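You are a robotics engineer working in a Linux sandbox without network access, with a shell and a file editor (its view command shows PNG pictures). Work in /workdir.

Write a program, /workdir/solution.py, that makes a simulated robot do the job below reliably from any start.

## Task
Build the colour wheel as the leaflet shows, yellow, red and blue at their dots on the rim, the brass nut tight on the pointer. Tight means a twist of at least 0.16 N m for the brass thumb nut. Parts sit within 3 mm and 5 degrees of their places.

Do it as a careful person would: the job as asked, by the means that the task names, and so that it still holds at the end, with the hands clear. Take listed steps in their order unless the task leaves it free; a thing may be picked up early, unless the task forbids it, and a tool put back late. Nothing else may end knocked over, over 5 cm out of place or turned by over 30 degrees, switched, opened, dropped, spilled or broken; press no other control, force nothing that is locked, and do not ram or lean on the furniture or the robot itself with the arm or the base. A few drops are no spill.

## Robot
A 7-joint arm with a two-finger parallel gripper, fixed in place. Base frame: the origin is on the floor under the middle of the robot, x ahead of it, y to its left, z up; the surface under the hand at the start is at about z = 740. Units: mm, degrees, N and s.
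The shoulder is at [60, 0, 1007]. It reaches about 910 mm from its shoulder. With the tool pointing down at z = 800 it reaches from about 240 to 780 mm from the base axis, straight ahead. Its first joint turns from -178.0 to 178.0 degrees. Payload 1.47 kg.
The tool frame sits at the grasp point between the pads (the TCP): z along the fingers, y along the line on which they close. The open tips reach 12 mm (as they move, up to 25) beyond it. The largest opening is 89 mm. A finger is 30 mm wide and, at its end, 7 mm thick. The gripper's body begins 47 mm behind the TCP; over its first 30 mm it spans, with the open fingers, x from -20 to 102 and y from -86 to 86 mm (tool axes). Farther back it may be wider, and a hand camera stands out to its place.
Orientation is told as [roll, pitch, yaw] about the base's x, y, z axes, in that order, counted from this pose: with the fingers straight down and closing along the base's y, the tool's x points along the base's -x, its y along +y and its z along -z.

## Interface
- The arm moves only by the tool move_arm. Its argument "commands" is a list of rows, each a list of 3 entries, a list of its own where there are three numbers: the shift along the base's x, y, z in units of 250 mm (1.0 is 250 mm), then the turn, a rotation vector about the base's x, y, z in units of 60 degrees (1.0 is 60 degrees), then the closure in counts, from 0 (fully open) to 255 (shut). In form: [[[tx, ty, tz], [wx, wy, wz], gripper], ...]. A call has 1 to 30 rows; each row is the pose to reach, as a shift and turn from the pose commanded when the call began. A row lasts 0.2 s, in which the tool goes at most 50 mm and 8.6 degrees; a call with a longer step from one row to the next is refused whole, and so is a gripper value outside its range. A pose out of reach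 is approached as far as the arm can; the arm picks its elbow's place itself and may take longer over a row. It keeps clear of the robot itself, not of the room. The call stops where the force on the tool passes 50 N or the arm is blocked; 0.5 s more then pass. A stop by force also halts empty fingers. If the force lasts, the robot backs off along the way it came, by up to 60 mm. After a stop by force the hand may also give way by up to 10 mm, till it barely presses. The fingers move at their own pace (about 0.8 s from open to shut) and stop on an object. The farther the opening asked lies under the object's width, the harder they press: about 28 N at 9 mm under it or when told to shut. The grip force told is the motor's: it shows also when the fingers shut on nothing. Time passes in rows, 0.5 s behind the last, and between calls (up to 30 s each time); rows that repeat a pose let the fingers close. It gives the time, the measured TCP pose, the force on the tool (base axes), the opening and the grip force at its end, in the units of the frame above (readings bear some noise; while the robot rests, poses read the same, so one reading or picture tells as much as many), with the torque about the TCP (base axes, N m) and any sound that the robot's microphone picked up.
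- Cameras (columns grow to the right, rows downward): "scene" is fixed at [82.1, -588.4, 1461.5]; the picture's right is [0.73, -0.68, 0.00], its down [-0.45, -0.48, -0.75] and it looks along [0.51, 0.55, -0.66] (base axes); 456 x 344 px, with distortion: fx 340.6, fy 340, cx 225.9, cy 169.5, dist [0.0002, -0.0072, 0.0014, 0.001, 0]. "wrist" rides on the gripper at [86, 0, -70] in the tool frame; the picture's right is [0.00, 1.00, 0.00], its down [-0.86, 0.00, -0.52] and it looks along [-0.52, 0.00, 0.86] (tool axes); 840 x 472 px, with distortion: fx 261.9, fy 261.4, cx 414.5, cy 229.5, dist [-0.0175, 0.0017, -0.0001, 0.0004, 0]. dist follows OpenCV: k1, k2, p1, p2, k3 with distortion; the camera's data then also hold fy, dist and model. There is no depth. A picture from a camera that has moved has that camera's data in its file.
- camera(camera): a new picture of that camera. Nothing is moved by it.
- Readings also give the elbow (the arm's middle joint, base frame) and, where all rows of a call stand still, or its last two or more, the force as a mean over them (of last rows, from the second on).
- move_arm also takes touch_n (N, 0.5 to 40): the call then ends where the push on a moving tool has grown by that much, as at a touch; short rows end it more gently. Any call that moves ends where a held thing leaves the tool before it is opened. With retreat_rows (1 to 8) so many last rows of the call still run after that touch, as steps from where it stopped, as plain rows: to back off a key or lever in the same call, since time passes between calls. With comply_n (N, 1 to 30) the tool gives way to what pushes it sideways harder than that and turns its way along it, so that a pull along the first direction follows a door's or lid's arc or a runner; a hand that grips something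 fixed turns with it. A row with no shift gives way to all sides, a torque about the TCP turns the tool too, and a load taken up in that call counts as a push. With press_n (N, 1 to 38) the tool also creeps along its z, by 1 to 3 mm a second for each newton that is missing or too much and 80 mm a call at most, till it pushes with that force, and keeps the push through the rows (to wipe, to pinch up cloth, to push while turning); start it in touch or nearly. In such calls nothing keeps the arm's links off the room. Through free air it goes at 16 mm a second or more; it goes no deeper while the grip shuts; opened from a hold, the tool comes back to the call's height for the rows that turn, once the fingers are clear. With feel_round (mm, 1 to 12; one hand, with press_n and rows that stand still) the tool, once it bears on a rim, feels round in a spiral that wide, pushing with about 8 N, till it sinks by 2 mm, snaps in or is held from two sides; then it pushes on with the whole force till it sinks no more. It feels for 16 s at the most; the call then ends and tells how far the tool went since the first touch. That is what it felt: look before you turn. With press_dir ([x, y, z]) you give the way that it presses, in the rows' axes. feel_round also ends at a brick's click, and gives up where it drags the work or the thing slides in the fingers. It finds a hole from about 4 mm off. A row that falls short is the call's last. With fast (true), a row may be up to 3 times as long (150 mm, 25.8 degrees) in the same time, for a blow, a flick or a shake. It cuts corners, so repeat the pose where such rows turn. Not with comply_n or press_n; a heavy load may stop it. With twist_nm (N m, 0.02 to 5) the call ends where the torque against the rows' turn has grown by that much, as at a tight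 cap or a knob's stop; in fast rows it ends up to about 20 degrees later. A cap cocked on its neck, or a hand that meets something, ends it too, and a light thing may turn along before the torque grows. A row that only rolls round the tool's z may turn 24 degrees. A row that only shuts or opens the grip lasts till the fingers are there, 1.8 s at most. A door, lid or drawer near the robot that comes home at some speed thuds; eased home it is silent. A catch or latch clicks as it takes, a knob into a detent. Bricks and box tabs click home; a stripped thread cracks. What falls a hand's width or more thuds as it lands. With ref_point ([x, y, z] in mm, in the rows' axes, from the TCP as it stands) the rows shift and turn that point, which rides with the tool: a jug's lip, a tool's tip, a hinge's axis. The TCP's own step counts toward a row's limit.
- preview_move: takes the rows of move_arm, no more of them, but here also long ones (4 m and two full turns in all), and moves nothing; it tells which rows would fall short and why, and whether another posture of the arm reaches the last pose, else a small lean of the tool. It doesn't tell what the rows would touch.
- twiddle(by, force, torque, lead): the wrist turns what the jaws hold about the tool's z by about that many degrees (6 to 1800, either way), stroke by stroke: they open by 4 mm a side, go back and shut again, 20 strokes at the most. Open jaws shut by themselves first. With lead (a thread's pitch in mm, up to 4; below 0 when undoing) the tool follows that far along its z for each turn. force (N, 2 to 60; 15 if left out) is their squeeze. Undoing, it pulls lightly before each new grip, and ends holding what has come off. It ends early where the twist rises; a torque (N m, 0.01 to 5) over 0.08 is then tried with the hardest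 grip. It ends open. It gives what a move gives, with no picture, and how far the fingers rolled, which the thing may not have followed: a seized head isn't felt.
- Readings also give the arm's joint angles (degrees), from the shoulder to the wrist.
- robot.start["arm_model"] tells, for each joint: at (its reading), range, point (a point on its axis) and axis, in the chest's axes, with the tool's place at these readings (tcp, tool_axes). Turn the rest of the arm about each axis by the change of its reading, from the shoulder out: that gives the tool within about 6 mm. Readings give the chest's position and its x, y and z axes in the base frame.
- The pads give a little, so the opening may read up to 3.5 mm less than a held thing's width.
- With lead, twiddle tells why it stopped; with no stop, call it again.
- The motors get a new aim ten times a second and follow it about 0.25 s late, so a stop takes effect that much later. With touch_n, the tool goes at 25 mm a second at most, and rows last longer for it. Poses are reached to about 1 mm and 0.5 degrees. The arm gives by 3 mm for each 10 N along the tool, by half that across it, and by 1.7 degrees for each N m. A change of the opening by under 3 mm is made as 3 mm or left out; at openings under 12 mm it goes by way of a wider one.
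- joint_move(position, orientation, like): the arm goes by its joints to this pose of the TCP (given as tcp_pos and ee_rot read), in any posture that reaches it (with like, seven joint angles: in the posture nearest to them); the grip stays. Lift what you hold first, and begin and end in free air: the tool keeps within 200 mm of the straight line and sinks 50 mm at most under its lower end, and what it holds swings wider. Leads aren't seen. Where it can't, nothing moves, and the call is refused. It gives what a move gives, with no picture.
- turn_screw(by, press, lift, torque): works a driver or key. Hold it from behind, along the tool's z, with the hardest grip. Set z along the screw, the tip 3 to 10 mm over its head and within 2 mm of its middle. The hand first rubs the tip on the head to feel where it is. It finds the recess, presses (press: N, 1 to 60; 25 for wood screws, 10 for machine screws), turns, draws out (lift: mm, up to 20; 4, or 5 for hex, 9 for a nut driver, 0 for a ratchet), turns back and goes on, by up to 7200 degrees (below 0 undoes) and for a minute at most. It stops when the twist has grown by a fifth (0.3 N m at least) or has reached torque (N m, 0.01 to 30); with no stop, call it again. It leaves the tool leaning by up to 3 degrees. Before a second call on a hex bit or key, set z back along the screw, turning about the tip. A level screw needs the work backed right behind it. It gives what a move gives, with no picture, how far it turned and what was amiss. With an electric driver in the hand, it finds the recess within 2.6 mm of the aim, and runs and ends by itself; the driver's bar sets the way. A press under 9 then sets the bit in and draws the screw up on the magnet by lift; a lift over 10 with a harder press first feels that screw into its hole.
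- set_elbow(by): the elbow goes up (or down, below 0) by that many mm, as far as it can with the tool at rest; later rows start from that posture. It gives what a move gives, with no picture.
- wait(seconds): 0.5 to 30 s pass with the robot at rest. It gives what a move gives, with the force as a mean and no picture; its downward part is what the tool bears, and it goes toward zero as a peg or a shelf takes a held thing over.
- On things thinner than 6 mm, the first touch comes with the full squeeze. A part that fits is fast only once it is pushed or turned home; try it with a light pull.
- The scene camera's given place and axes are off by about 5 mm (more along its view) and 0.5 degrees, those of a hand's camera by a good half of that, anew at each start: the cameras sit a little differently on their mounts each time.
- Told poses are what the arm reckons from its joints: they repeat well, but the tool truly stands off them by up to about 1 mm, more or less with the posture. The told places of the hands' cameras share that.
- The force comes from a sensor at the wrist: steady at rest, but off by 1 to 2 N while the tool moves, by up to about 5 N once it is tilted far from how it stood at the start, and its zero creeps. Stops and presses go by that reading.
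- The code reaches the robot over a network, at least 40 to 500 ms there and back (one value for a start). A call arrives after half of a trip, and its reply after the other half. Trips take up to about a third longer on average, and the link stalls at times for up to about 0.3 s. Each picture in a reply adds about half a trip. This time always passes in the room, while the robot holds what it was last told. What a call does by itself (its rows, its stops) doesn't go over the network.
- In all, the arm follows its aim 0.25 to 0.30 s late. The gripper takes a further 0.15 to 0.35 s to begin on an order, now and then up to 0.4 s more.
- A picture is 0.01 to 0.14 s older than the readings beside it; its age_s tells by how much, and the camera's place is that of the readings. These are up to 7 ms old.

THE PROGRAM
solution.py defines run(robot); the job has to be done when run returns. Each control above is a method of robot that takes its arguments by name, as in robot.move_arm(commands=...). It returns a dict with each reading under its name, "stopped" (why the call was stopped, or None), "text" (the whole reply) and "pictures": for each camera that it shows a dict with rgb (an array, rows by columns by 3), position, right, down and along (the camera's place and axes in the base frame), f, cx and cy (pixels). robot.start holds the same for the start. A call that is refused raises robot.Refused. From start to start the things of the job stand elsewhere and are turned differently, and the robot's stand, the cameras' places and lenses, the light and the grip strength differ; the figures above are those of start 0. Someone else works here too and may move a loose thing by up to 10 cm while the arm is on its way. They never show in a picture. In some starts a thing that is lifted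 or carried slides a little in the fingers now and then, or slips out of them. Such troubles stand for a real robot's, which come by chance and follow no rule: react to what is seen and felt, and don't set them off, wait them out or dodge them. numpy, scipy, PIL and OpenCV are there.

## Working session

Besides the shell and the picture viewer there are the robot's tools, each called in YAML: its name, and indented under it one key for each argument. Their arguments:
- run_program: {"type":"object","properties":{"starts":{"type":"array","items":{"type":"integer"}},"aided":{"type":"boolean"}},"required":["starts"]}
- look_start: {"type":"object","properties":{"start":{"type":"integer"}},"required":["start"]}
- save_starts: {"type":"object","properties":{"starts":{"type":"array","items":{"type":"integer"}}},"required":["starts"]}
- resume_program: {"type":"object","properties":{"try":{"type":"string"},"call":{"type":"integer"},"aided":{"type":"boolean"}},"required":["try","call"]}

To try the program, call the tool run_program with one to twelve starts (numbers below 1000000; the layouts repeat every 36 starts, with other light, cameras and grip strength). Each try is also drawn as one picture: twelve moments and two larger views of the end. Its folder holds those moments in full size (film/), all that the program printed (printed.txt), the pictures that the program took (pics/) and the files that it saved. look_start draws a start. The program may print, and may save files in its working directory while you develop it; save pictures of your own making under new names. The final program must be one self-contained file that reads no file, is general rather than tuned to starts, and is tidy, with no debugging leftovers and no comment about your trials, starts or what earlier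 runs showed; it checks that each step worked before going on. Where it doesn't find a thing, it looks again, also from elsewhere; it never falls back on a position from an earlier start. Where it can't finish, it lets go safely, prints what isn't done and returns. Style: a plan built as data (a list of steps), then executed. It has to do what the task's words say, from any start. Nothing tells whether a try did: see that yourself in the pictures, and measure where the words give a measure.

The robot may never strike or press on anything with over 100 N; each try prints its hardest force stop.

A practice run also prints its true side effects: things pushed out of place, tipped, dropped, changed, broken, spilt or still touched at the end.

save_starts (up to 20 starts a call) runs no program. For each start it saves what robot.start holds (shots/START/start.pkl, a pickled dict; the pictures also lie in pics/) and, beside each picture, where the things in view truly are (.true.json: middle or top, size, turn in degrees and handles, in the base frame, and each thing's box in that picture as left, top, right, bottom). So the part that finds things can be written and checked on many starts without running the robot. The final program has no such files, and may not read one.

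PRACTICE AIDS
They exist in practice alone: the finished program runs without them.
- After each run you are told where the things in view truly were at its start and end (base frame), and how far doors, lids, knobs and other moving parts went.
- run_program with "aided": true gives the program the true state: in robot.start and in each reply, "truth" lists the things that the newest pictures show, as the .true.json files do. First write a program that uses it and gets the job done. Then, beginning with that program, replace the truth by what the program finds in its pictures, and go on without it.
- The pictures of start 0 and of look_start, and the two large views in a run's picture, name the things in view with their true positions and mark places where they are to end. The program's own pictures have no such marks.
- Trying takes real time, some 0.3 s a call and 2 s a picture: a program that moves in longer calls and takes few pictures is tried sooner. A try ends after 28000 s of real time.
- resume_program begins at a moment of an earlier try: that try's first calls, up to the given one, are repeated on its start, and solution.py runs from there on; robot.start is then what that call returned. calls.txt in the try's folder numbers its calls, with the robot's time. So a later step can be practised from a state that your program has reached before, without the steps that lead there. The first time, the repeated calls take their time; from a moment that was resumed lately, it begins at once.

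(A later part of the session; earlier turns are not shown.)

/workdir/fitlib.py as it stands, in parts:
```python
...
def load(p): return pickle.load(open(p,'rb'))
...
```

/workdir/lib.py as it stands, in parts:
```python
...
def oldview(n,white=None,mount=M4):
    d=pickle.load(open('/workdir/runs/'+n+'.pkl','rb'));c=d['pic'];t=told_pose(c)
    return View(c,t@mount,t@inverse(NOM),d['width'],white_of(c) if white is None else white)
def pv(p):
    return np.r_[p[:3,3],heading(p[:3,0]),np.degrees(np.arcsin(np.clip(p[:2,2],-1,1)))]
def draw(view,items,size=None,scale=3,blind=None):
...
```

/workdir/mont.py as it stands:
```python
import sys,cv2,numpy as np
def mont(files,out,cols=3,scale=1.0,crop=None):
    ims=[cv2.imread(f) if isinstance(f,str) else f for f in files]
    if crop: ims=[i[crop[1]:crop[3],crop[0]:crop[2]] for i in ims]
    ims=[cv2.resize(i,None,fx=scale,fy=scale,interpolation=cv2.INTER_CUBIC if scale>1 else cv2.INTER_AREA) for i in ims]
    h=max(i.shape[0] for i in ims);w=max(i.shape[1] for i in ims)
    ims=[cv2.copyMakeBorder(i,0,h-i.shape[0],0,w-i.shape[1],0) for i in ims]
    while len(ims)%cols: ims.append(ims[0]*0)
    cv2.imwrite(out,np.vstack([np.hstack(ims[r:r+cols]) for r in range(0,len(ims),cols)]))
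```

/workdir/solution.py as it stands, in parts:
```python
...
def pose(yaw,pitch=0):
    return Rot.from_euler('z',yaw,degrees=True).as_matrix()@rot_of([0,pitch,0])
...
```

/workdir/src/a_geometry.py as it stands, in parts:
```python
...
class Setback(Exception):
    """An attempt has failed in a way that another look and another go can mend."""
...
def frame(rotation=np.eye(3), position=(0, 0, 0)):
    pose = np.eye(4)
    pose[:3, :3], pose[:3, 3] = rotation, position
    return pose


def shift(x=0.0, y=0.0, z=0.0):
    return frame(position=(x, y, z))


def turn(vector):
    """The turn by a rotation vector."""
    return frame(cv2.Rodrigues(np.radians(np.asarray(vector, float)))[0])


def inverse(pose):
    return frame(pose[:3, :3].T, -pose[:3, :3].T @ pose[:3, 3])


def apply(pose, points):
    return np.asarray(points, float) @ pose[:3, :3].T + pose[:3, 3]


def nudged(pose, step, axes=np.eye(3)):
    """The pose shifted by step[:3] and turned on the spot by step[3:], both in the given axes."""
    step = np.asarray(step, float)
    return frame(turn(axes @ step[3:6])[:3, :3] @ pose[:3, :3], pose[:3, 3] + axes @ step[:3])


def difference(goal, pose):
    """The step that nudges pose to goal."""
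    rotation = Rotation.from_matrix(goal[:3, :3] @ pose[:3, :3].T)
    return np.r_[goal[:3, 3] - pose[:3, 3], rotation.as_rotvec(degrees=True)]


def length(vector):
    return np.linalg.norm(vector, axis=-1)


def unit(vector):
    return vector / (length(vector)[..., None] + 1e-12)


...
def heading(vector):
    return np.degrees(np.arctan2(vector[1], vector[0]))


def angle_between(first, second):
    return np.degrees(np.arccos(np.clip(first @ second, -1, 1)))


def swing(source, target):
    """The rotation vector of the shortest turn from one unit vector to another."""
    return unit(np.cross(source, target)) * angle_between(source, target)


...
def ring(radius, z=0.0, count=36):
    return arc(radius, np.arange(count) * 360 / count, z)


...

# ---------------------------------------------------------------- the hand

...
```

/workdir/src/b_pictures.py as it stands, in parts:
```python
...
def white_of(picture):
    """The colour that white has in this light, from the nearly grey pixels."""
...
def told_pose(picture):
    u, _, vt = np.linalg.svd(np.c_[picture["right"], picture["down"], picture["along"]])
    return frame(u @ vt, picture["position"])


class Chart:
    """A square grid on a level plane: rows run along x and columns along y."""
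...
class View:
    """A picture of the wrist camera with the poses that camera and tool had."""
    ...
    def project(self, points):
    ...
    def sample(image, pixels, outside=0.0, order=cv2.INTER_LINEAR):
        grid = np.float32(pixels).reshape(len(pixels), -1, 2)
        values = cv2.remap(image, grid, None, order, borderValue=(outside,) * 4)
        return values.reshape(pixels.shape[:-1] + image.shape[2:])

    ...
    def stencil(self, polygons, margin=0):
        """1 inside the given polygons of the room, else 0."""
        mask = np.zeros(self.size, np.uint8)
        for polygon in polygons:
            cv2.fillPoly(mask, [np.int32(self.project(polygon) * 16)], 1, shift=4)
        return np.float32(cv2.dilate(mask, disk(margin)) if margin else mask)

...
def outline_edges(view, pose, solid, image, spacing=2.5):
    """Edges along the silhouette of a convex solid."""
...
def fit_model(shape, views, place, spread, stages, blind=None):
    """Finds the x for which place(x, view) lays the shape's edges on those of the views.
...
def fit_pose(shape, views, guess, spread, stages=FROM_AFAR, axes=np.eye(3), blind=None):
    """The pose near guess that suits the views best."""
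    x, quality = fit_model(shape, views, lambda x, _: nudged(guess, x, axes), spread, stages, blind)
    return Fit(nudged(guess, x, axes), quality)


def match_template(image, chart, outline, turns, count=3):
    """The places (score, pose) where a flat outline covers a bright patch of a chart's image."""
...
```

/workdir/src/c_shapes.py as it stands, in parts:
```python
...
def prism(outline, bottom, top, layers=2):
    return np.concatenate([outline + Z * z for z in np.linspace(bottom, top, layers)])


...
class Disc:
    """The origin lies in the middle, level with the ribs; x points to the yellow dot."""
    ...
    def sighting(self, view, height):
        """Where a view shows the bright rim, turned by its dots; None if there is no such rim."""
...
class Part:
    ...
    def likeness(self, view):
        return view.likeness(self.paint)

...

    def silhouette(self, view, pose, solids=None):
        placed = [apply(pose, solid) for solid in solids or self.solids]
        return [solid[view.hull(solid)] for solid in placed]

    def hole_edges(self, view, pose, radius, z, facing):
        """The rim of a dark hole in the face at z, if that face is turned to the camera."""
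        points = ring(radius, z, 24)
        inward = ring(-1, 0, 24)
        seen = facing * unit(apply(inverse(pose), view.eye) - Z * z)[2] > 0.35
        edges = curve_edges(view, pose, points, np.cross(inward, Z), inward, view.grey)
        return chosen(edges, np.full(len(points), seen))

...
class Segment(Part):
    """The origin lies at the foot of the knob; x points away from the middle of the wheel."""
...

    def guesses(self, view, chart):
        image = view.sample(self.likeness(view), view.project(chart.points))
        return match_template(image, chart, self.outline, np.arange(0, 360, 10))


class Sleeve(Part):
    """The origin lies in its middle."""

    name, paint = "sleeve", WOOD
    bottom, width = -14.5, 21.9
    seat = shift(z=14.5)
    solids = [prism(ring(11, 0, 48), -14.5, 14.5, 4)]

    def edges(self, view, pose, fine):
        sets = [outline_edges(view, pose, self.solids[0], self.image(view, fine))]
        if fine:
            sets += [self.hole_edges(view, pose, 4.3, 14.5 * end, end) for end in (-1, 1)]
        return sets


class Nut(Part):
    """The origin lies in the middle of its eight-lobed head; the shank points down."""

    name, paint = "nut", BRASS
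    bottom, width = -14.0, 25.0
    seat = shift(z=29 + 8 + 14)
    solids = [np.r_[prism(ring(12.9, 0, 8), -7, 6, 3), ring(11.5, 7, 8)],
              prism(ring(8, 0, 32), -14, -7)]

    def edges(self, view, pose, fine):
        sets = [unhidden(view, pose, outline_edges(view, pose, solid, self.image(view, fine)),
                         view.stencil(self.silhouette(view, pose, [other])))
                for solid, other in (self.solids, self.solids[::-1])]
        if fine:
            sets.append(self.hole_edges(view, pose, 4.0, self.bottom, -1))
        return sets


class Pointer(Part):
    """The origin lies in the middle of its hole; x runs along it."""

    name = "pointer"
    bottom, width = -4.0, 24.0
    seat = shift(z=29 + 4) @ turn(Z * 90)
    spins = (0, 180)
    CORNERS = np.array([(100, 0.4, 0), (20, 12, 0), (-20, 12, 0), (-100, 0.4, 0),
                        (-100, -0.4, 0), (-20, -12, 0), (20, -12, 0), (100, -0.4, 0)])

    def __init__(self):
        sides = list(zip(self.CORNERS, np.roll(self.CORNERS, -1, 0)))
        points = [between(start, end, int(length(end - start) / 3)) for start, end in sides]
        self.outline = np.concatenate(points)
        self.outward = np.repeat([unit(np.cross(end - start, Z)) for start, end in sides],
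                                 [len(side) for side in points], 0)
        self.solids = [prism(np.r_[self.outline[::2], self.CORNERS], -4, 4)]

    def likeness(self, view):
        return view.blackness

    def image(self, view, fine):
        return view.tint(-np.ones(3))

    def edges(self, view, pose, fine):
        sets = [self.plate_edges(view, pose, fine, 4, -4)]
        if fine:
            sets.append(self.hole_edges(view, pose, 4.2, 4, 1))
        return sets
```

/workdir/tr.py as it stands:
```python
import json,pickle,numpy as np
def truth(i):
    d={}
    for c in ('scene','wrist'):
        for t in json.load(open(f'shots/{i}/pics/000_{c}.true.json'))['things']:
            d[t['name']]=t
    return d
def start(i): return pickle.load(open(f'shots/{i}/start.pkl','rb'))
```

```bash
cd /workdir && python - <<'EOF'
p='src/a_geometry.py';s=open(p).read()
s=s[:s.index('# ---------------------------------------------------------------- the hand')]
s+='''# ---------------------------------------------------------------- the hand and the arm's reach

TIP = 25.0                  # the half-shut fingers end this far beyond the TCP
DOWN = frame(np.diag([-1.0, 1.0, -1.0]))
CAMERA = frame(np.array([[0, -0.8559, -0.5171], [1, 0, 0], [0, -0.5171, 0.8559]]), (86.3, 0, -69.5))
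BODY_BOXES = [((-38, 38), (-60, 60), (-150, -47)),
              ((38, 108), (-30, 30), (-110, -52)),
              ((-55, 55), (-55, 55), (-300, -150))]

SHOULDER = np.array([60.0, 0.0, 1007.0])
UPPER_ARM, FOREARM, WRIST_OFFSET, HAND_LENGTH = 297.7, 351.2, 76.0, 247.0


def finger_boxes(opening):
    """Both fingers and their links as (x, y, z) ranges in the tool frame."""
    half = opening / 2
    sections = [(15, half, half + 7, 5, TIP), (15, half, half + 12, -17, 5),
                (17, half - 1, half + 19, -28, -17), (17, half - 1, half + 46, -50, -28)]
    return [((-depth, depth), sorted((side * inner, side * outer)), (back, front))
            for depth, inner, outer, back, front in sections for side in (-1, 1)]


def posture(tool):
    """The joint angles, roughly, that reach a pose with the elbow up; None if it is out of reach."""
    across, along = tool[:3, 0], tool[:3, 2]
    flange = tool[:3, 3] - HAND_LENGTH * along - SHOULDER
    forearm = unit(flange * [1, 1, 0])
    for _ in range(4):
        bend = unit(forearm - along * (forearm @ along))
        wrist = flange - WRIST_OFFSET * bend
        outward, span = unit(wrist * [1, 1, 0]), np.clip(length(wrist), 100, 645)
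        at_shoulder, at_elbow = (np.degrees(np.arccos((a * a + b * b - c * c) / (2 * a * b)))
                                 for a, b, c in ((UPPER_ARM, span, FOREARM),
                                                 (UPPER_ARM, FOREARM, span)))
        shoulder = angle_between(unit(wrist), Z) - at_shoulder - 10.2
        elbow = 202.9 - at_elbow
        forearm = apply(turn(np.cross(Z, outward) * (shoulder + elbow)), Z)
    pitch = angle_between(forearm, along)
    roll = np.degrees(np.arctan2(along @ np.cross(bend, across), bend @ across))
    twist = angle_between(unit(np.cross(forearm, along)), np.cross(Z, outward))
    if 150 < length(wrist) < 632 and pitch > 12 and twist < 100 and abs(roll) < 153:
        return [float(angle) for angle in (heading(wrist), shoulder, 0, elbow, 0, pitch, roll)]
    return None


def to_polar(tool):
    """A tool pose as azimuth, radius, height, two leans and a spin (0: the camera is outermost)."""
    offset = tool[:3, 3] - SHOULDER
    local = turn(-Z * heading(offset)) @ tool
    lean = swing(-Z, local[:3, 2])
    spin = heading((turn(-lean) @ local)[:3, 0])
    return np.r_[heading(offset), length(offset[:2]), tool[2, 3], lean[:2], spin]


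def from_polar(azimuth, radius, z, sideways, inwards, spin):
    return (shift(*SHOULDER[:2]) @ turn(Z * azimuth) @ shift(radius, 0, z)
            @ turn((sideways, inwards, 0)) @ turn(Z * (spin + 180)) @ DOWN)


def rows_needed(start, goal):
    step = difference(goal, start)
    return max(length(step[:3]) / 45, length(step[3:]) / 8)


def eased(rows):
    """Shares of a way that takes so many full rows, for a gentle start and end."""
    return (1 - np.cos(np.linspace(0, np.pi, int(1.6 * rows) + 3)[1:])) / 2


def line(start, goal):
    """The poses of a straight move."""
    step = difference(goal, start)
    return [nudged(start, share * step) for share in eased(rows_needed(start, goal))]
'''
open(p,'w').write(s)
EOF
cat > src/d_arm.py <<'EOF'


# ---------------------------------------------------------------- the robot

OPENINGS = (0, 8, 13.9, 22.8, 32.8, 46.8, 68, 88.7)
CLOSURES = (255, 230, 215, 190, 160, 120, 60, 0)


class Arm:
    """The robot's controls, with poses in the frame in which its camera's place is told."""

    def __init__(self, robot):
        self.robot, self.closure = robot, 0
        self.mount, self.white = np.eye(4), None
        camera = told_pose(robot.start["pictures"]["wrist"])
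        self.offset = (camera @ inverse(CAMERA))[:3, 3] - robot.start["tcp_pos"]
        self.read(robot.start)

    def read(self, reply):
        rotation = Rotation.from_euler("xyz", reply["ee_rot"], degrees=True).as_matrix()
        self.pose = frame(rotation, reply["tcp_pos"] + self.offset) @ DOWN
        self.opening, self.joints = reply["width"], np.array(reply["joint angles"])
        return reply

    def follow(self, poses, **limits):
        """Passes through the poses, one to a row. Returns why it stopped short, or None."""
        start = self.pose
        for first in range(0, len(poses), 21):
            chunk = poses[first:first + 21]
            steps = [difference(pose, start) for pose in chunk]
            rows = [[(step[:3] / 250).tolist(), (step[3:] / 60).tolist(), self.closure]
                    for step in steps]
            reply = self.read(self.robot.move_arm(commands=rows, **limits))
            start = chunk[-1]
            if reply["stopped"] or rows_needed(self.pose, start) > 0.25:
                return reply["stopped"] or "the pose is out of reach"
        return None

    def move(self, poses):
        """Passes through the poses and comes to rest."""
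        stop = self.follow(poses + poses[-1:])
        if stop:
            raise Setback(f"a move ended early: {stop}")

    def feel(self, goal, pace, force=4.0):
        """Goes straight to the goal, so many mm to a row. Returns whether it met something."""
        step = difference(goal, self.pose)
        count = int(max(length(step[:3]) / pace, length(step[3:]))) + 1
        poses = [nudged(self.pose, step * k / count) for k in range(1, count + 1)]
        return self.follow(poses, touch_n=force) is not None

    def grip(self, opening):
        self.closure = round(np.interp(opening, OPENINGS, CLOSURES))
        self.read(self.robot.move_arm(commands=[[[0, 0, 0], [0, 0, 0], self.closure]] * 2))

    def swing_to(self, goal):
        """Goes by the joints, which also brings the elbow back up."""
        angles = Rotation.from_matrix((goal @ DOWN)[:3, :3]).as_euler("xyz", degrees=True)
        self.read(self.robot.joint_move(position=(goal[:3, 3] - self.offset).tolist(),
                                        orientation=angles.tolist(), like=posture(goal)))

    def look(self):
        picture = self.robot.camera(camera="wrist")["pictures"]["wrist"]
        if self.white is None:
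            self.white = white_of(picture)
        camera = told_pose(picture)
        self.pose = camera @ inverse(CAMERA)
        return View(picture, camera @ self.mount, self.pose, self.opening, self.white)
EOF
cat > dev_tail.py <<'EOF'


# ======== development harness (not part of the final program)
import pickle as _pickle, time as _time, traceback as _tb
class _Rec:
    def __init__(s, robot):
        s._r = robot; s.start = robot.start; s.Refused = robot.Refused; s.n = 0
        s._f = open('log.pkl', 'wb'); s._log('start', {}, robot.start)
    def _log(s, name, kw, r):
        if isinstance(r, dict):
            r = dict(r); r['pictures'] = {k: dict(v, rgb=cv2.imencode('.png', v['rgb'])[1]) for k, v in (r.get('pictures') or {}).items()}
        _pickle.dump((name, kw, r), s._f); s._f.flush()
    def __getattr__(s, name):
        def call(**kw):
            s.n += 1
            try: r = getattr(s._r, name)(**kw)
            except s.Refused as e:
                s._log(name, kw, 'REFUSED ' + str(e)); raise
            s._log(name, kw, r); return r
        return call
_run = run
def run(robot):
    _run(_Rec(robot))
EOF
cat > x_survey.py <<'EOF'
def survey_pose(x,y,z=1150,lean=25):
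    tool=turn(-Y*lean)@turn(Z*180)@DOWN
    return shift(*(np.array([x,y,z])-(tool@CAMERA)[:3,3]))@tool
def aimed(target,distance,spin,lean=0):
    tool=from_polar(heading(target-SHOULDER),0,0,0,-lean,spin)
    spot=CAMERA[:3,3]+distance*np.array([-0.24,0,0.97])
    return shift(*(target-apply(tool,spot)))@tool
def polar_path(a,b):
    a,b=to_polar(a),to_polar(b);ps=[from_polar(*(a+(b-a)*t)) for t in np.linspace(0,1,11)]
    n=10*max(rows_needed(p,q) for p,q in zip(ps,ps[1:]))
    return [from_polar(*(a+(b-a)*t)) for t in eased(n)]
def run(robot):
    arm=Arm(robot);disc=Disc()
    arm.grip(0);p=survey_pose(520,0);arm.swing_to(p);arm.move([p])
    v=arm.look();g=disc.sighting(v,772);f=fit_pose(disc,[v],g,[5,5,5,.3,.3,3]);c=f.pose[:3,3]
    print(np.round(c,1),f.quality)
    for p in (survey_pose(c[0]-90,c[1]+290),survey_pose(c[0]-90,c[1]-290),aimed(c,260,100),aimed(c,260,-100)):
        arm.move(polar_path(arm.pose,p));arm.look();print(np.round(posture(p)),arm.joints)
EOF
cat > mk.sh <<'EOF'
#!/bin/bash
# usage: mk.sh [extra files...]
cd /workdir; cat src/[a-y]_*.py "$@" > solution.py; python -m py_compile solution.py && wc -l solution.py
EOF
chmod +x mk.sh; ./mk.sh x_survey.py dev_tail.py
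python - <<'EOF'
import sys;sys.path.insert(0,'/workdir')
from lib import *
from tr import *
for i in range(4):
    s=start(i);a=Arm(type('R',(),{'start':s}));print(a.offset,posture(a.pose),a.joints,to_polar(a.pose),np.abs(from_polar(*to_polar(a.pose))-a.pose).max())
p=shift(573.5,88.3,933.3)@turn(Z*180)@DOWN;print(np.round(posture(p),1),'true [31.1, 12.5, -23.0, 108.3, 5.6, 60.5, 5.8]')
exec(open('x_survey.py').read())
for p in (survey_pose(520,0),survey_pose(520,430),survey_pose(520,-500),aimed(np.array([625,-210,772]),260,100),aimed(np.array([625,-210,772]),260,-100)): print(p[:3,3],np.round(posture(p)),to_polar(p))
EOF
```

```text
777 solution.py
Traceback (most recent call last):
  File "<stdin>", line 2, in <module>
  File "/workdir/lib.py", line 3, in <module>
    for _f in sorted(glob.glob('/workdir/src/[a-y]_*.py')): exec(compile(open(_f).read(),_f,'exec'))
                                                            ~~~~^^^^^^^^^^^^^^^^^^^^^^^^^^^^^^^^^^^^
  File "/workdir/src/c_shapes.py", line 109, in <module>
    class Segment(Part):
    ...<42 lines>...
            return match_template(image, chart, self.outline, np.arange(0, 360, 10))
  File "/workdir/src/c_shapes.py", line 116, in Segment
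    holds = {lean: 2.5 + FINGER_HALF_WIDTH * np.sin(np.radians(lean)) for lean in (0, 10, 19, 28)}
                         ^^^^^^^^^^^^^^^^^
NameError: name 'FINGER_HALF_WIDTH' is not defined
```

```bash
cd /workdir && python - <<'EOF'
p='src/c_shapes.py';s=open(p).read()
s=s.replace("holds = {lean: 2.5 + FINGER_HALF_WIDTH * np.sin(np.radians(lean)) for lean in (0, 10, 19, 28)}","holds = {0: (0, 1.8), 10: (2, 4.4), 19: (5, 6.7), 28: (7, 8.8)}")
open(p,'w').write(s)
EOF
./mk.sh x_survey.py dev_tail.py
python - <<'EOF'
import sys;sys.path.insert(0,'/workdir')
from lib import *
from tr import *
for i in range(4):
    s=start(i);a=Arm(type('R',(),{'start':s}));print(a.offset,posture(a.pose),a.joints,to_polar(a.pose),np.abs(from_polar(*to_polar(a.pose))-a.pose).max())
p=shift(573.5,88.3,933.3)@turn(Z*180)@DOWN;print(np.round(posture(p),1),'true [31.1, 12.5, -23.0, 108.3, 5.6, 60.5, 5.8]')
exec(open('x_survey.py').read())
for p in (survey_pose(520,0),survey_pose(520,430),survey_pose(520,-500),aimed(np.array([625,-210,772]),260,100),aimed(np.array([625,-210,772]),260,-100)): print(p[:3,3],np.round(posture(p)),to_polar(p))
EOF
```

```text
777 solution.py
[-0.78  0.11 -0.03] None [  61.5  -39.6  -25.7  136.2  -16.4   80.8 -136.2] [  26.61  302.78 1035.17   -0.13   -0.04  153.29] 7.099806853538837e-13
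[-0.99 -0.42  0.02] [56.29490310732748, -14.676833575660506, 0.0, 113.46993794466499, 0.0, 81.20689563099582, -123.60509689267253] [  55.5  -14.4    0.6  113.3    0.1   81.2 -123.8] [  56.29  403.15 1080.72    0.     -0.    123.61] 2.2737367544323206e-13
[-0.29  1.31  0.04] [70.93946333591866, -7.938620404682791, 0.0, 113.40849857710992, 0.0, 74.49715694398226, -109.2341377942833] [  70.6   -8.1    0.2  113.6   -0.1   74.4 -109.4] [  70.89  438.68 1040.54   -0.09   -0.03  109.31] 9.329050119216697e-13
[ 0.64 -0.71 -0.05] [40.32622489499198, 1.5386244805933806, 0.0, 104.38093689118028, 0.0, 74.08043862822659, -139.67377510500802] [  38.4    1.5    2.   104.5    0.    74.  -139.5] [  40.33  487.21 1031.75    0.     -0.    139.67] 6.888259973797817e-18
[  9.8  11.4   0.  108.5   0.   60.2   9.8] true [31.1, 12.5, -23.0, 108.3, 5.6, 60.5, 5.8]
[ 471.16    0.   1050.54] [  0. -32.   0. 141.   0.  46.   0.] [   0.    411.16 1050.54    0.    -25.     -0.  ]
[ 471.16  430.   1050.54] [53. 10.  0. 97.  0. 59. 62.] [  46.28  594.94 1050.54  -18.07  -17.28  -46.28]
[ 471.16 -500.   1050.54] [-57.  23.   0.  79.   0.  66. -65.] [ -50.57  647.34 1050.54   19.31  -15.88   50.57]
[ 620.69 -233.51  954.7 ] [ -23.   28.    0.   82.    0.   71. -102.] [-22.61 607.37 954.7    0.    -0.   102.22]
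[ 637.09 -189.38  954.7 ] [-18.  28.   0.  82.   0.  71. 102.] [ -18.17  607.37  954.7     0.     -0.   -102.22]
```

run_program:
  starts: [3,30]
  aided: true

```text
start 3: the program ran to its end; ended at 36 s after 16 calls; force stops 0; side effects: none; picture: runs/008_start3/film.png
truly, at the start (base frame, mm): large yellow segment middle [701.0, 413.0, 762.0], turned 129.0 degrees; pale yellow segment middle [551.0, -255.0, 762.0], turned 0.0 degrees; large orange segment middle [396.0, -374.0, 759.0], turned -84.0 degrees; pale orange segment middle [736.0, 261.0, 762.0], turned 118.0 degrees; large red segment middle [558.0, 355.0, 762.0], turned 0.0 degrees; pale red segment middle [725.0, -332.0, 762.0], turned -87.0 degrees; large purple segment middle [674.0, -264.0, 762.0], turned 90.0 degrees; pale purple segment middle [358.0, 334.0, 753.0], turned -14.0 degrees; large blue segment middle [448.0, -261.0, 762.0], turned -97.0 degrees; pale blue segment middle [372.0, 80.0, 753.0], turned 13.0 degrees; large green segment middle [272.0, 201.0, 753.0], turned 70.0 degrees; pale green segment middle [324.0, -29.0, 753.0], turned -82.0 degrees; pointer sleeve middle [275.0, 69.0, 754.0], turned -152.0 degrees; wheel pointer middle [607.0, -183.0, 761.0], turned 0.0 degrees; brass thumb nut middle [408.0, -200.0, 752.0], turned 116.0 degrees; colour wheel disc middle [575.0, -10.0, 786.0], turned -90.0 degrees
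truly, at the end (base frame, mm): pale yellow segment middle [551.0, -255.0, 762.0], turned 0.0 degrees; large orange segment middle [396.0, -374.0, 759.0], turned -84.0 degrees; pale orange segment middle [736.0, 261.0, 762.0], turned 118.0 degrees; large red segment middle [558.0, 355.0, 762.0], turned 0.0 degrees; pale red segment middle [725.0, -332.0, 762.0], turned -87.0 degrees; large purple segment middle [674.0, -264.0, 762.0], turned 90.0 degrees; pale purple segment middle [358.0, 334.0, 753.0], turned -14.0 degrees; large blue segment middle [448.0, -261.0, 762.0], turned -97.0 degrees; pale blue segment middle [372.0, 80.0, 753.0], turned 13.0 degrees; large green segment middle [272.0, 201.0, 753.0], turned 70.0 degrees; pale green segment middle [324.0, -29.0, 753.0], turned -82.0 degrees; pointer sleeve middle [275.0, 69.0, 754.0], turned -152.0 degrees; wheel pointer middle [607.0, -183.0, 761.0], turned 0.0 degrees; brass thumb nut middle [408.0, -200.0, 752.0], turned 116.0 degrees; colour wheel disc middle [575.0, -10.0, 786.0], turned -90.0 degrees; colour wheel work board middle [597.0, -10.0, 748.0], turned -90.0 degrees
[578.4 -10.  776.8] 0.9741064017724761
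[ 43. -15.   0. 126.   0.  53.  54.] [  4.2 -19.4  34.8 126.7  -6.1  50.   42.2]
[-45. -13.   0. 123.   0.  53. -56.] [-16.2 -14.5 -26.1 123.9  13.2  51.3 -49.1]
[  -4.   10.    0.  105.    0.   64. -103.] [   4.2   10.3   -8.4  105.7    1.6   63.9 -103.8]
[  1.  10.   0. 105.   0.  64. 103.] [ 19.8  10.8 -19.7 105.7   3.8  63.9  99.7]

start 30: the program ran to its end; ended at 36 s after 15 calls; force stops 0; side effects: none; picture: runs/008_start30/film.png
truly, at the start (base frame, mm): large yellow segment middle [663.0, 385.0, 762.0], turned -109.0 degrees; pale yellow segment middle [551.0, -255.0, 762.0], turned 0.0 degrees; large orange segment middle [446.0, -408.0, 762.0], turned 47.0 degrees; pale orange segment middle [706.0, 211.0, 762.0], turned 76.0 degrees; large red segment middle [558.0, 355.0, 762.0], turned 0.0 degrees; pale red segment middle [724.0, -330.0, 762.0], turned -155.0 degrees; large purple segment middle [679.0, -458.0, 761.0], turned 145.0 degrees; pale purple segment middle [531.0, 254.0, 762.0], turned -99.0 degrees; large blue segment middle [558.0, -375.0, 762.0], turned 0.0 degrees; pale blue segment middle [282.0, 258.0, 753.0], turned -141.0 degrees; large green segment middle [427.0, 427.0, 761.0], turned -101.0 degrees; pale green segment middle [442.0, -223.0, 762.0], turned 39.0 degrees; pointer sleeve middle [422.0, 215.0, 750.0], turned -90.0 degrees; wheel pointer middle [607.0, -183.0, 761.0], turned 0.0 degrees; brass thumb nut middle [358.0, -284.0, 750.0], turned 109.0 degrees; colour wheel disc middle [575.0, -10.0, 786.0], turned -90.0 degrees
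truly, at the end (base frame, mm): large yellow segment middle [663.0, 385.0, 762.0], turned -109.0 degrees; pale yellow segment middle [551.0, -255.0, 762.0], turned 0.0 degrees; large orange segment middle [446.0, -408.0, 762.0], turned 47.0 degrees; pale orange segment middle [706.0, 211.0, 762.0], turned 76.0 degrees; large red segment middle [558.0, 355.0, 762.0], turned 0.0 degrees; pale red segment middle [724.0, -330.0, 762.0], turned -155.0 degrees; large purple segment middle [679.0, -458.0, 761.0], turned 145.0 degrees; pale purple segment middle [531.0, 254.0, 762.0], turned -99.0 degrees; large blue segment middle [558.0, -375.0, 762.0], turned 0.0 degrees; pale blue segment middle [282.0, 258.0, 753.0], turned -141.0 degrees; large green segment middle [427.0, 427.0, 761.0], turned -101.0 degrees; pale green segment middle [442.0, -223.0, 762.0], turned 39.0 degrees; pointer sleeve middle [422.0, 215.0, 750.0], turned -90.0 degrees; wheel pointer middle [607.0, -183.0, 761.0], turned 0.0 degrees; brass thumb nut middle [358.0, -284.0, 750.0], turned 109.0 degrees; colour wheel disc middle [575.0, -10.0, 786.0], turned -90.0 degrees
[571.6  -9.5 770.5] 0.9839912581515013
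[ 44. -16.   0. 127.   0.  53.  54.] [  5.1 -20.6  34.2 127.5  -5.6  50.3  42.3]
[-46. -14.   0. 124.   0.  54. -57.] [-14.9 -15.2 -28.  124.1  12.6  51.9 -49.7]
[  -4.    9.    0.  108.    0.   63. -103.] [   5.9    9.3  -10.4  108.2    1.9   62.2 -103.9]
[  2.   9.   0. 108.   0.  63. 103.] [ 20.6   9.7 -20.3 108.1   3.4  62.4  99.7]
```

```bash
ls /workdir/runs
```

```text
002_start1
004_start4
005_start4
006_start4
008_start3
008_start30
```

```bash
cd /workdir && python - <<'EOF'
p='src/c_shapes.py';s=open(p).read()
s=s.replace('''    def silhouette(self, view, pose, solids=None):''','''    def sightings(self, view, chart):
        """Places (score, pose) on a chart where a view shows a patch of its colour and size."""
        image = view.sample(self.likeness(view) * (1 - view.hand), view.project(chart.points))
        return match_template(image, chart, self.outline, self.turns)

    def coverage(self, view, pose):
        """The share of its silhouette that shows its colour."""
        inside = view.stencil(self.silhouette(view, pose)) * (1 - view.hand)
        return np.sum(inside * self.likeness(view)) / (inside.sum() + 1)

    def silhouette(self, view, pose, solids=None):''')
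s=s.replace('''
    def guesses(self, view, chart):
        image = view.sample(self.likeness(view), view.project(chart.points))
        return match_template(image, chart, self.outline, np.arange(0, 360, 10))
''','')
s=s.replace('''    holds = {0: (0, 1.8), 10: (2, 4.4), 19: (5, 6.7), 28: (7, 8.8)}
''','''    holds = {0: (0, 1.8), 10: (2, 4.4), 19: (5, 6.7), 28: (7, 8.8)}
    turns = range(0, 360, 10)
    rests = [np.eye(4)] + [turn(axis) for axis in ring(16, 0, 5)]
''')
s=s.replace('''    solids = [prism(ring(11, 0, 48), -14.5, 14.5, 4)]
''','''    solids = [prism(ring(11, 0, 48), -14.5, 14.5, 4)]
    holds = {0: (0, -3.5), 10: (0, -3), 19: (0, -2), 28: (0, -2), 60: (1.7, 3), 120: (1.7, -3)}
    outline, turns = ring(13), [0]
    rests = [np.eye(4)] + [turn(Z * angle) @ turn(Y * 90) for angle in range(0, 180, 30)]
''')
s=s.replace('''              prism(ring(8, 0, 32), -14, -7)]
''','''              prism(ring(8, 0, 32), -14, -7)]
    holds = {0: (0, -4.5), 10: (0, -4), 19: (0, -3), 28: (0, -2), 60: (2.5, 1), 120: (3, -7.5)}
    spins = range(0, 360, 45)
    outline, turns = ring(13), [0]
    rests = ([turn(Z * angle) @ turn(Y * pitch) for angle in (0, 22) for pitch in (0, 180)]
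             + [turn(Z * angle) @ turn(Y * 90) for angle in range(0, 360, 30)])
''')
s=s.replace('''np.r_[prism(ring(12.9, 0, 8), -7, 6, 3), ring(11.5, 7, 8)]''','''np.r_[prism(arc(12.9, LOBES), -7, 6, 3), arc(11.5, LOBES, 7)]''')
s=s.replace('''    name, paint = "nut", BRASS
''','''    LOBES = np.arange(22.5, 360, 45)
    name, paint = "nut", BRASS
''')
s=s.replace('''    spins = (0, 180)
''','''    holds = {0: (0, -2.5)}
    spins, turns, rests = (0, 180), range(0, 180, 4), [np.eye(4)]
''')
open(p,'w').write(s)
EOF
cat >> lib.py <<'EOF'
def readlog(run):
    out=[]
    with open(f'/workdir/runs/{run}/log.pkl','rb') as f:
        while True:
            try: out.append(pickle.load(f))
            except EOFError: break
    for n,kw,r in out:
        if isinstance(r,dict):
            for p in r['pictures'].values(): p['rgb']=cv2.imdecode(p['rgb'],1)
    return out
def logviews(run,mount=np.eye(4)):
    vs=[];w=None;op=88
    for n,kw,r in readlog(run):
        if isinstance(r,dict) and 'width' in r: op=r['width']
        if n=='camera':
            c=r['pictures']['wrist'];w=white_of(c) if w is None else w;t=told_pose(c)
            vs.append(View(c,t@mount,t@inverse(CAMERA),op,w))
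    return vs
TN={'sleeve':'pointer sleeve','nut':'brass thumb nut','pointer':'wheel pointer'}
def allparts(): return [Segment(n) for n in PAINTS]+[Sleeve(),Pointer(),Nut()]
def mid(part,pose): c=part.cloud;return apply(pose,(c.min(0)+c.max(0))/2)
EOF
cat > t5.py <<'EOF'
from lib import *
from tr import truth
def calibrate(disc,views,guess):
    def place(x,view):
        return view.camera@inverse(nudged(np.eye(4),x[6:]))@inverse(view.camera)@nudged(guess,x[:6])
    x,q=fit_model(disc,views,place,[10,10,10,.3,.3,3]+[3]*3+[.4]*3,FROM_AFAR+FROM_NEARBY)
    return nudged(guess,x[:6]),nudged(np.eye(4),x[6:]),q,x
for run,i in(('008_start3',3),('008_start30',30)):
    vs=logviews(run);disc=Disc();T=truth(i)
    P,M,q,x=calibrate(disc,vs,disc.sighting(vs[0],772));print(pv(P),x[6:],q)
    for v in vs: v.camera=v.camera@M
    ims=[]
    chart=Chart(P[:3,3]+[-70,0,-17],(310,540),2)
    for part in allparts():
        t=time.time();res=[]
        seen=sorted([(s,k,p) for k,v in enumerate(vs[:3]) for s,p in part.sightings(v,chart)],key=lambda a:-a[0])[:4]
        for s,k,p in seen:
            f=max((fit_pose(part,[vs[k]],p@r,[10,10,10,5,5,15]) for r in part.rests),key=lambda f:f.quality)
            j=fit_pose(part,vs,f.pose,[10,10,10,5,5,15])
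            res.append((s,k,f,j,part.coverage(vs[k],f.pose)))
        tt=T.get(TN.get(part.name,part.name+' segment'),{'centre':np.zeros(3),'tilt':-1})
        print(part.name,tt['tilt'],round(time.time()-t,1),' | '.join(f"s{s:.2f} v{k} q{f.quality:.2f} j{j.quality:.2f} c{c:.2f} d{length(mid(part,j.pose)-tt['centre']):.0f} t{angle_between(j.pose[:3,2],Z):.0f}" for s,k,f,j,c in res))
    mont([np.uint8(np.clip(v.rgb*200,0,255))[:,:,::-1] for v in vs[:4]],f'v/s{i}.png',2)
EOF
python t5.py
```

```text
[576.14 -10.02 772.08   0.02  -0.14  -0.02] [ 0.68  1.01  3.9  -0.11 -0.12  0.06] 0.9271856314691197
large yellow 0 0.7 s0.92 v1 q0.97 j0.96 c0.92 d2 t0 | s0.85 v0 q0.95 j0.96 c0.88 d2 t0 | s0.52 v1 q0.95 j0.96 c0.93 d2 t0 | s0.51 v0 q0.96 j0.95 c0.87 d2 t0
pale yellow 0 0.7 s0.90 v2 q0.97 j0.91 c0.91 d1 t1 | s0.85 v0 q0.96 j0.91 c0.84 d1 t1 | s0.72 v1 q0.94 j0.91 c0.79 d1 t1 | s0.45 v1 q0.92 j0.91 c0.79 d1 t1
large orange 5 0.8 s0.90 v2 q0.95 j0.92 c0.94 d1 t6 | s0.88 v0 q0.95 j0.92 c0.90 d1 t6 | s0.80 v1 q0.95 j0.92 c0.91 d1 t6 | s0.48 v2 q0.59 j0.92 c0.72 d1 t6
pale orange 0 0.7 s0.98 v1 q0.96 j0.93 c0.95 d1 t1 | s0.95 v0 q0.95 j0.93 c0.94 d1 t1 | s0.73 v2 q0.97 j0.93 c0.92 d1 t1 | s0.69 v2 q0.58 j0.44 c0.99 d733 t13
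large red 0 0.7 s0.94 v1 q0.90 j0.87 c0.94 d1 t1 | s0.89 v0 q0.90 j0.87 c0.90 d1 t0 | s0.49 v0 q0.88 j0.87 c0.90 d1 t0 | s0.47 v0 q0.44 j0.29 c0.46 d52 t6
pale red 0 0.6 s0.85 v2 q0.93 j0.92 c0.86 d2 t1 | s0.77 v0 q0.97 j0.91 c0.83 d2 t1 | s0.54 v1 q0.71 j0.51 c0.77 d3 t4 | s0.42 v1 q0.39 j0.29 c0.56 d681 t11
large purple 0 0.8 s0.91 v2 q0.91 j0.86 c0.89 d2 t0 | s0.89 v0 q0.87 j0.86 c0.86 d2 t0 | s0.68 v1 q0.95 j0.85 c0.83 d2 t0 | s0.47 v2 q0.47 j0.86 c0.64 d2 t0
pale purple 0 0.7 s0.79 v0 q0.88 j0.92 c0.70 d1 t0 | s0.75 v2 q0.92 j0.92 c0.67 d1 t0 | s0.64 v1 q0.94 j0.92 c0.78 d1 t0 | s0.42 v2 q0.46 j0.41 c0.61 d4 t2
large blue 0 0.8 s0.89 v2 q0.97 j0.95 c0.90 d1 t0 | s0.86 v0 q0.95 j0.95 c0.84 d1 t0 | s0.74 v1 q0.98 j0.94 c0.80 d1 t0 | s0.46 v2 q0.49 j0.46 c0.66 d28 t1
pale blue 0 0.7 s0.79 v1 q0.96 j0.91 c0.75 d1 t0 | s0.79 v0 q0.96 j0.91 c0.79 d1 t0 | s0.77 v2 q0.92 j0.91 c0.72 d1 t0 | s0.73 v1 q0.46 j0.33 c0.74 d348 t7
large green 0 0.7 s0.87 v2 q0.97 j0.91 c0.77 d0 t1 | s0.56 v0 q0.96 j0.91 c0.77 d0 t1 | s0.45 v2 q0.46 j0.41 c0.71 d9 t2 | s0.45 v0 q0.96 j0.91 c0.78 d0 t1
pale green 0 0.7 s0.81 v1 q0.91 j0.91 c0.71 d1 t1 | s0.81 v2 q0.92 j0.91 c0.76 d1 t1 | s0.75 v1 q0.56 j0.38 c0.86 d222 t9 | s0.33 v1 q0.52 j0.27 c0.68 d5 t14
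sleeve 0 0.4 s0.54 v2 q0.34 j0.25 c0.92 d509 t93 | s0.48 v2 q0.51 j0.46 c0.86 d465 t93 | s0.45 v1 q0.25 j0.24 c0.84 d459 t90 | s0.43 v1 q0.42 j0.32 c0.91 d518 t87
pointer 0 0.6 s0.62 v0 q0.97 j0.76 c0.70 d2 t1 | s0.61 v2 q0.97 j0.76 c0.70 d2 t1 | s0.52 v1 q0.32 j0.76 c0.77 d2 t0 | s0.48 v1 q0.17 j0.39 c0.63 d5 t5
nut 90 0.7 s0.64 v2 q0.75 j0.69 c0.68 d2 t90 | s0.49 v1 q0.46 j0.30 c0.98 d723 t89 | s0.44 v0 q0.28 j0.27 c0.98 d701 t86 | s0.34 v1 q0.17 j0.20 c0.99 d670 t91
[575.39  -9.03 771.63   0.01  -0.14   0.04] [-2.54 -2.84 -1.81  0.08  0.3  -0.06] 0.9350556965133839
large yellow 0 0.6 s0.92 v1 q0.97 j0.96 c0.93 d2 t0 | s0.78 v0 q0.96 j0.96 c0.89 d2 t0 | s0.49 v1 q0.96 j0.96 c0.93 d2 t0 | s0.47 v1 q0.42 j0.32 c0.62 d51 t2
pale yellow 0 0.6 s0.91 v2 q0.98 j0.93 c0.91 d2 t1 | s0.86 v0 q0.96 j0.93 c0.85 d2 t1 | s0.73 v1 q0.93 j0.93 c0.78 d2 t1 | s0.43 v1 q0.90 j0.93 c0.79 d2 t1
large orange 0 0.7 s0.94 v2 q0.90 j0.86 c0.95 d1 t0 | s0.86 v0 q0.85 j0.86 c0.90 d1 t0 | s0.57 v0 q0.84 j0.86 c0.91 d1 t0 | s0.54 v2 q0.49 j0.35 c0.74 d23 t2
pale orange 0 0.7 s0.97 v1 q0.93 j0.94 c0.96 d1 t1 | s0.95 v0 q0.95 j0.94 c0.95 d1 t1 | s0.74 v1 q0.49 j0.39 c0.87 d661 t9 | s0.69 v2 q0.99 j0.94 c0.92 d1 t1
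large red 0 0.7 s0.93 v1 q0.88 j0.86 c0.94 d1 t1 | s0.89 v0 q0.89 j0.86 c0.89 d1 t0 | s0.49 v0 q0.88 j0.86 c0.90 d1 t0 | s0.48 v0 q0.43 j0.27 c0.51 d48 t4
pale red 0 0.6 s0.85 v2 q0.91 j0.89 c0.87 d2 t1 | s0.78 v0 q0.96 j0.89 c0.84 d2 t1 | s0.77 v1 q0.95 j0.89 c0.86 d2 t1 | s0.44 v1 q0.42 j0.29 c0.59 d680 t8
large purple 11 0.6 s0.88 v2 q0.96 j0.90 c0.85 d1 t10 | s0.81 v0 q0.94 j0.90 c0.81 d1 t10 | s0.51 v0 q0.94 j0.90 c0.81 d1 t10 | s0.49 v2 q0.96 j0.90 c0.85 d1 t10
pale purple 0 0.6 s0.86 v1 q0.96 j0.92 c0.89 d2 t1 | s0.71 v0 q0.90 j0.92 c0.84 d2 t2 | s0.60 v2 q0.60 j0.54 c0.83 d1 t4 | s0.53 v2 q0.59 j0.29 c0.85 d16 t28
large blue 0 0.7 s0.92 v2 q0.97 j0.93 c0.92 d1 t1 | s0.87 v0 q0.95 j0.92 c0.87 d1 t1 | s0.60 v1 q0.81 j0.93 c0.88 d1 t1 | s0.47 v0 q0.94 j0.93 c0.89 d1 t1
pale blue 0 0.6 s0.77 v2 q0.90 j0.92 c0.68 d1 t0 | s0.74 v0 q0.86 j0.93 c0.73 d1 t0 | s0.35 v0 q0.43 j0.38 c0.43 d723 t16 | s0.31 v2 q0.58 j0.38 c0.38 d720 t12
large green 8 0.7 s0.86 v1 q0.95 j0.93 c0.85 d2 t8 | s0.79 v0 q0.95 j0.93 c0.81 d2 t8 | s0.42 v1 q0.55 j0.47 c0.64 d28 t8 | s0.40 v1 q0.34 j0.32 c0.42 d51 t6
pale green 0 0.7 s0.85 v2 q0.95 j0.91 c0.83 d2 t0 | s0.83 v0 q0.91 j0.91 c0.77 d2 t0 | s0.79 v1 q0.97 j0.91 c0.72 d2 t0 | s0.41 v0 q0.55 j0.52 c0.78 d4 t9
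sleeve 90 0.3 s0.50 v1 q0.20 j0.17 c0.73 d607 t90 | s0.49 v1 q0.49 j0.26 c0.79 d591 t6 | s0.45 v2 q0.45 j0.30 c0.88 d594 t90 | s0.44 v0 q0.30 j0.32 c0.97 d652 t89
pointer 0 0.6 s0.58 v0 q0.91 j0.70 c0.70 d1 t0 | s0.54 v1 q0.24 j0.71 c0.63 d2 t3 | s0.51 v2 q0.94 j0.70 c0.54 d1 t0 | s0.46 v1 q0.16 j0.34 c0.56 d8 t5
nut 0 0.6 s0.47 v1 q0.44 j0.31 c1.00 d734 t93 | s0.35 v1 q0.22 j0.14 c0.86 d720 t90 | s0.35 v2 q0.35 j0.26 c0.40 d206 t171 | s0.33 v0 q0.00 j0.22 c0.82 d722 t1
```

View /workdir/v/s30.png

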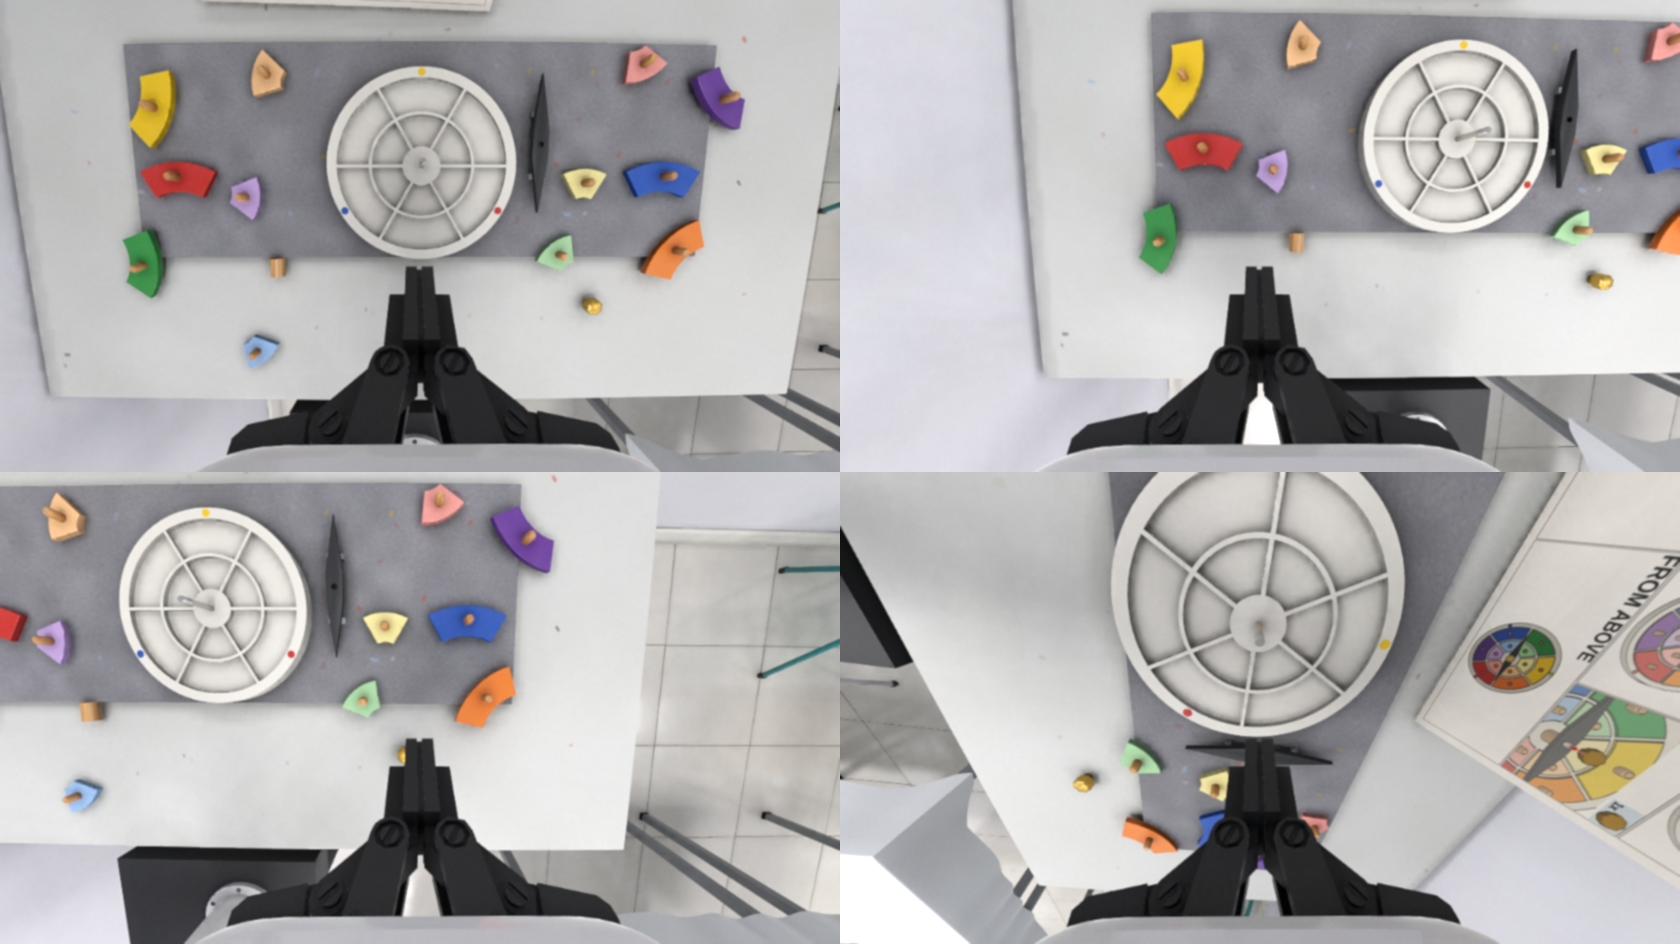

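```bash
cd /workdir && cat > t6.py <<'EOF'
from lib import *
for n,kw,r in readlog('008_start3'):
    for t in r.get('truth',[]):
        if 'board' in t['name'] or 'leaf' in t['name']: print(t)
    if n=='camera': print(r.keys());break
W=np.array([182.42,179.6,179.69])
def V5(tag): return [oldview(f'005_start4/{tag}{k}',W) for k in range(4)]
def V6(*ns): return [oldview('006_start4/'+n,W) for n in ns]
def tune(P,build,part,sets,steps):
    build();poses=[fit_pose(part,vs,g,[10,10,10,3,3,15]).pose for vs,g in sets]
    def score():
        build();q=[]
        for k,(vs,g) in enumerate(sets):
            f=fit_pose(part,vs,poses[k],[10,10,10,3,3,15],((2,True),(1.5,True)));poses[k]=f.pose;q.append(f.quality)
        return np.average(q,weights=[len(vs) for vs,g in sets])
    best=score();print(part.name,best)
    for it in range(3):
        for k in P:
            for d in (steps,-steps):
                while True:
                    P[k]+=d;q=score()
                    if q>best+1e-3: best=q
                    else: P[k]-=d;break
    score();print(round(best,3),{k:round(v,2) for k,v in P.items()},[pv(p) for p in poses])
    return [draw(v,[(part,p)],96,4) for (vs,g),p in zip(sets,poses) for v in vs]
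nut=Nut();P=dict(r=12.9,lo=-7,hi=6,rt=11.5,top=7,rs=8,bot=-14)
def b(): nut.solids=[np.r_[prism(arc(P['r'],Nut.LOBES),P['lo'],P['hi']),arc(P['rt'],Nut.LOBES,P['top'])],prism(ring(P['rs'],0,32),P['bot'],P['lo'])]
ims=tune(P,b,nut,[(V5('nut')+V6('nut_pre','pt_pre'),shift(548.5,-132.5,763)@turn(Z*18)),(V6('end'),shift(608,73,779)@turn(Z*70)@turn(Y*90))],.2)
sl=Sleeve();P=dict(r=11,h=14.5,c=0.2,hole=4.3)
def b():
    sl.solids=[np.r_[prism(ring(P['r'],0,48),-P['h']+P['c'],P['h']-P['c']),prism(ring(P['r']-P['c'],0,48),-P['h'],P['h'])]]
    Sleeve.edges=lambda self,view,pose,fine:[outline_edges(view, pose, self.solids[0], self.image(view, fine))]+([self.hole_edges(view, pose, P['hole'], P['h'] * end, end) for end in (-1, 1)] if fine else [])
ims+=tune(P,b,sl,[(V5('sl')+V6('sl_pre','sl_hover'),shift(453,517,763.5))],.1)
ims+=[np.zeros_like(ims[0])]*0
mont(ims,'v/a.png',5)
EOF
python t6.py
```

```text
dict_keys(['stopped', 'text', 'taken', 'truth', 'pictures'])
nut 0.6257457927799723
0.8 {'r': 12.5, 'lo': -6.0, 'hi': 6.2, 'rt': 11.7, 'top': 7.0, 'rs': 7.0, 'bot': -14.0} [array([ 548.61, -132.81,  761.53,   17.96,    0.89,    0.22]), array([606.97,  74.88, 773.37, -71.27,  38.89,  49.69])]
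sleeve 0.8197336149200855
0.855 {'r': 11.1, 'h': 14.5, 'c': 0.1, 'hole': 4.3} [array([452.34, 516.06, 763.28, -80.31,   0.34,  -0.24])]
```

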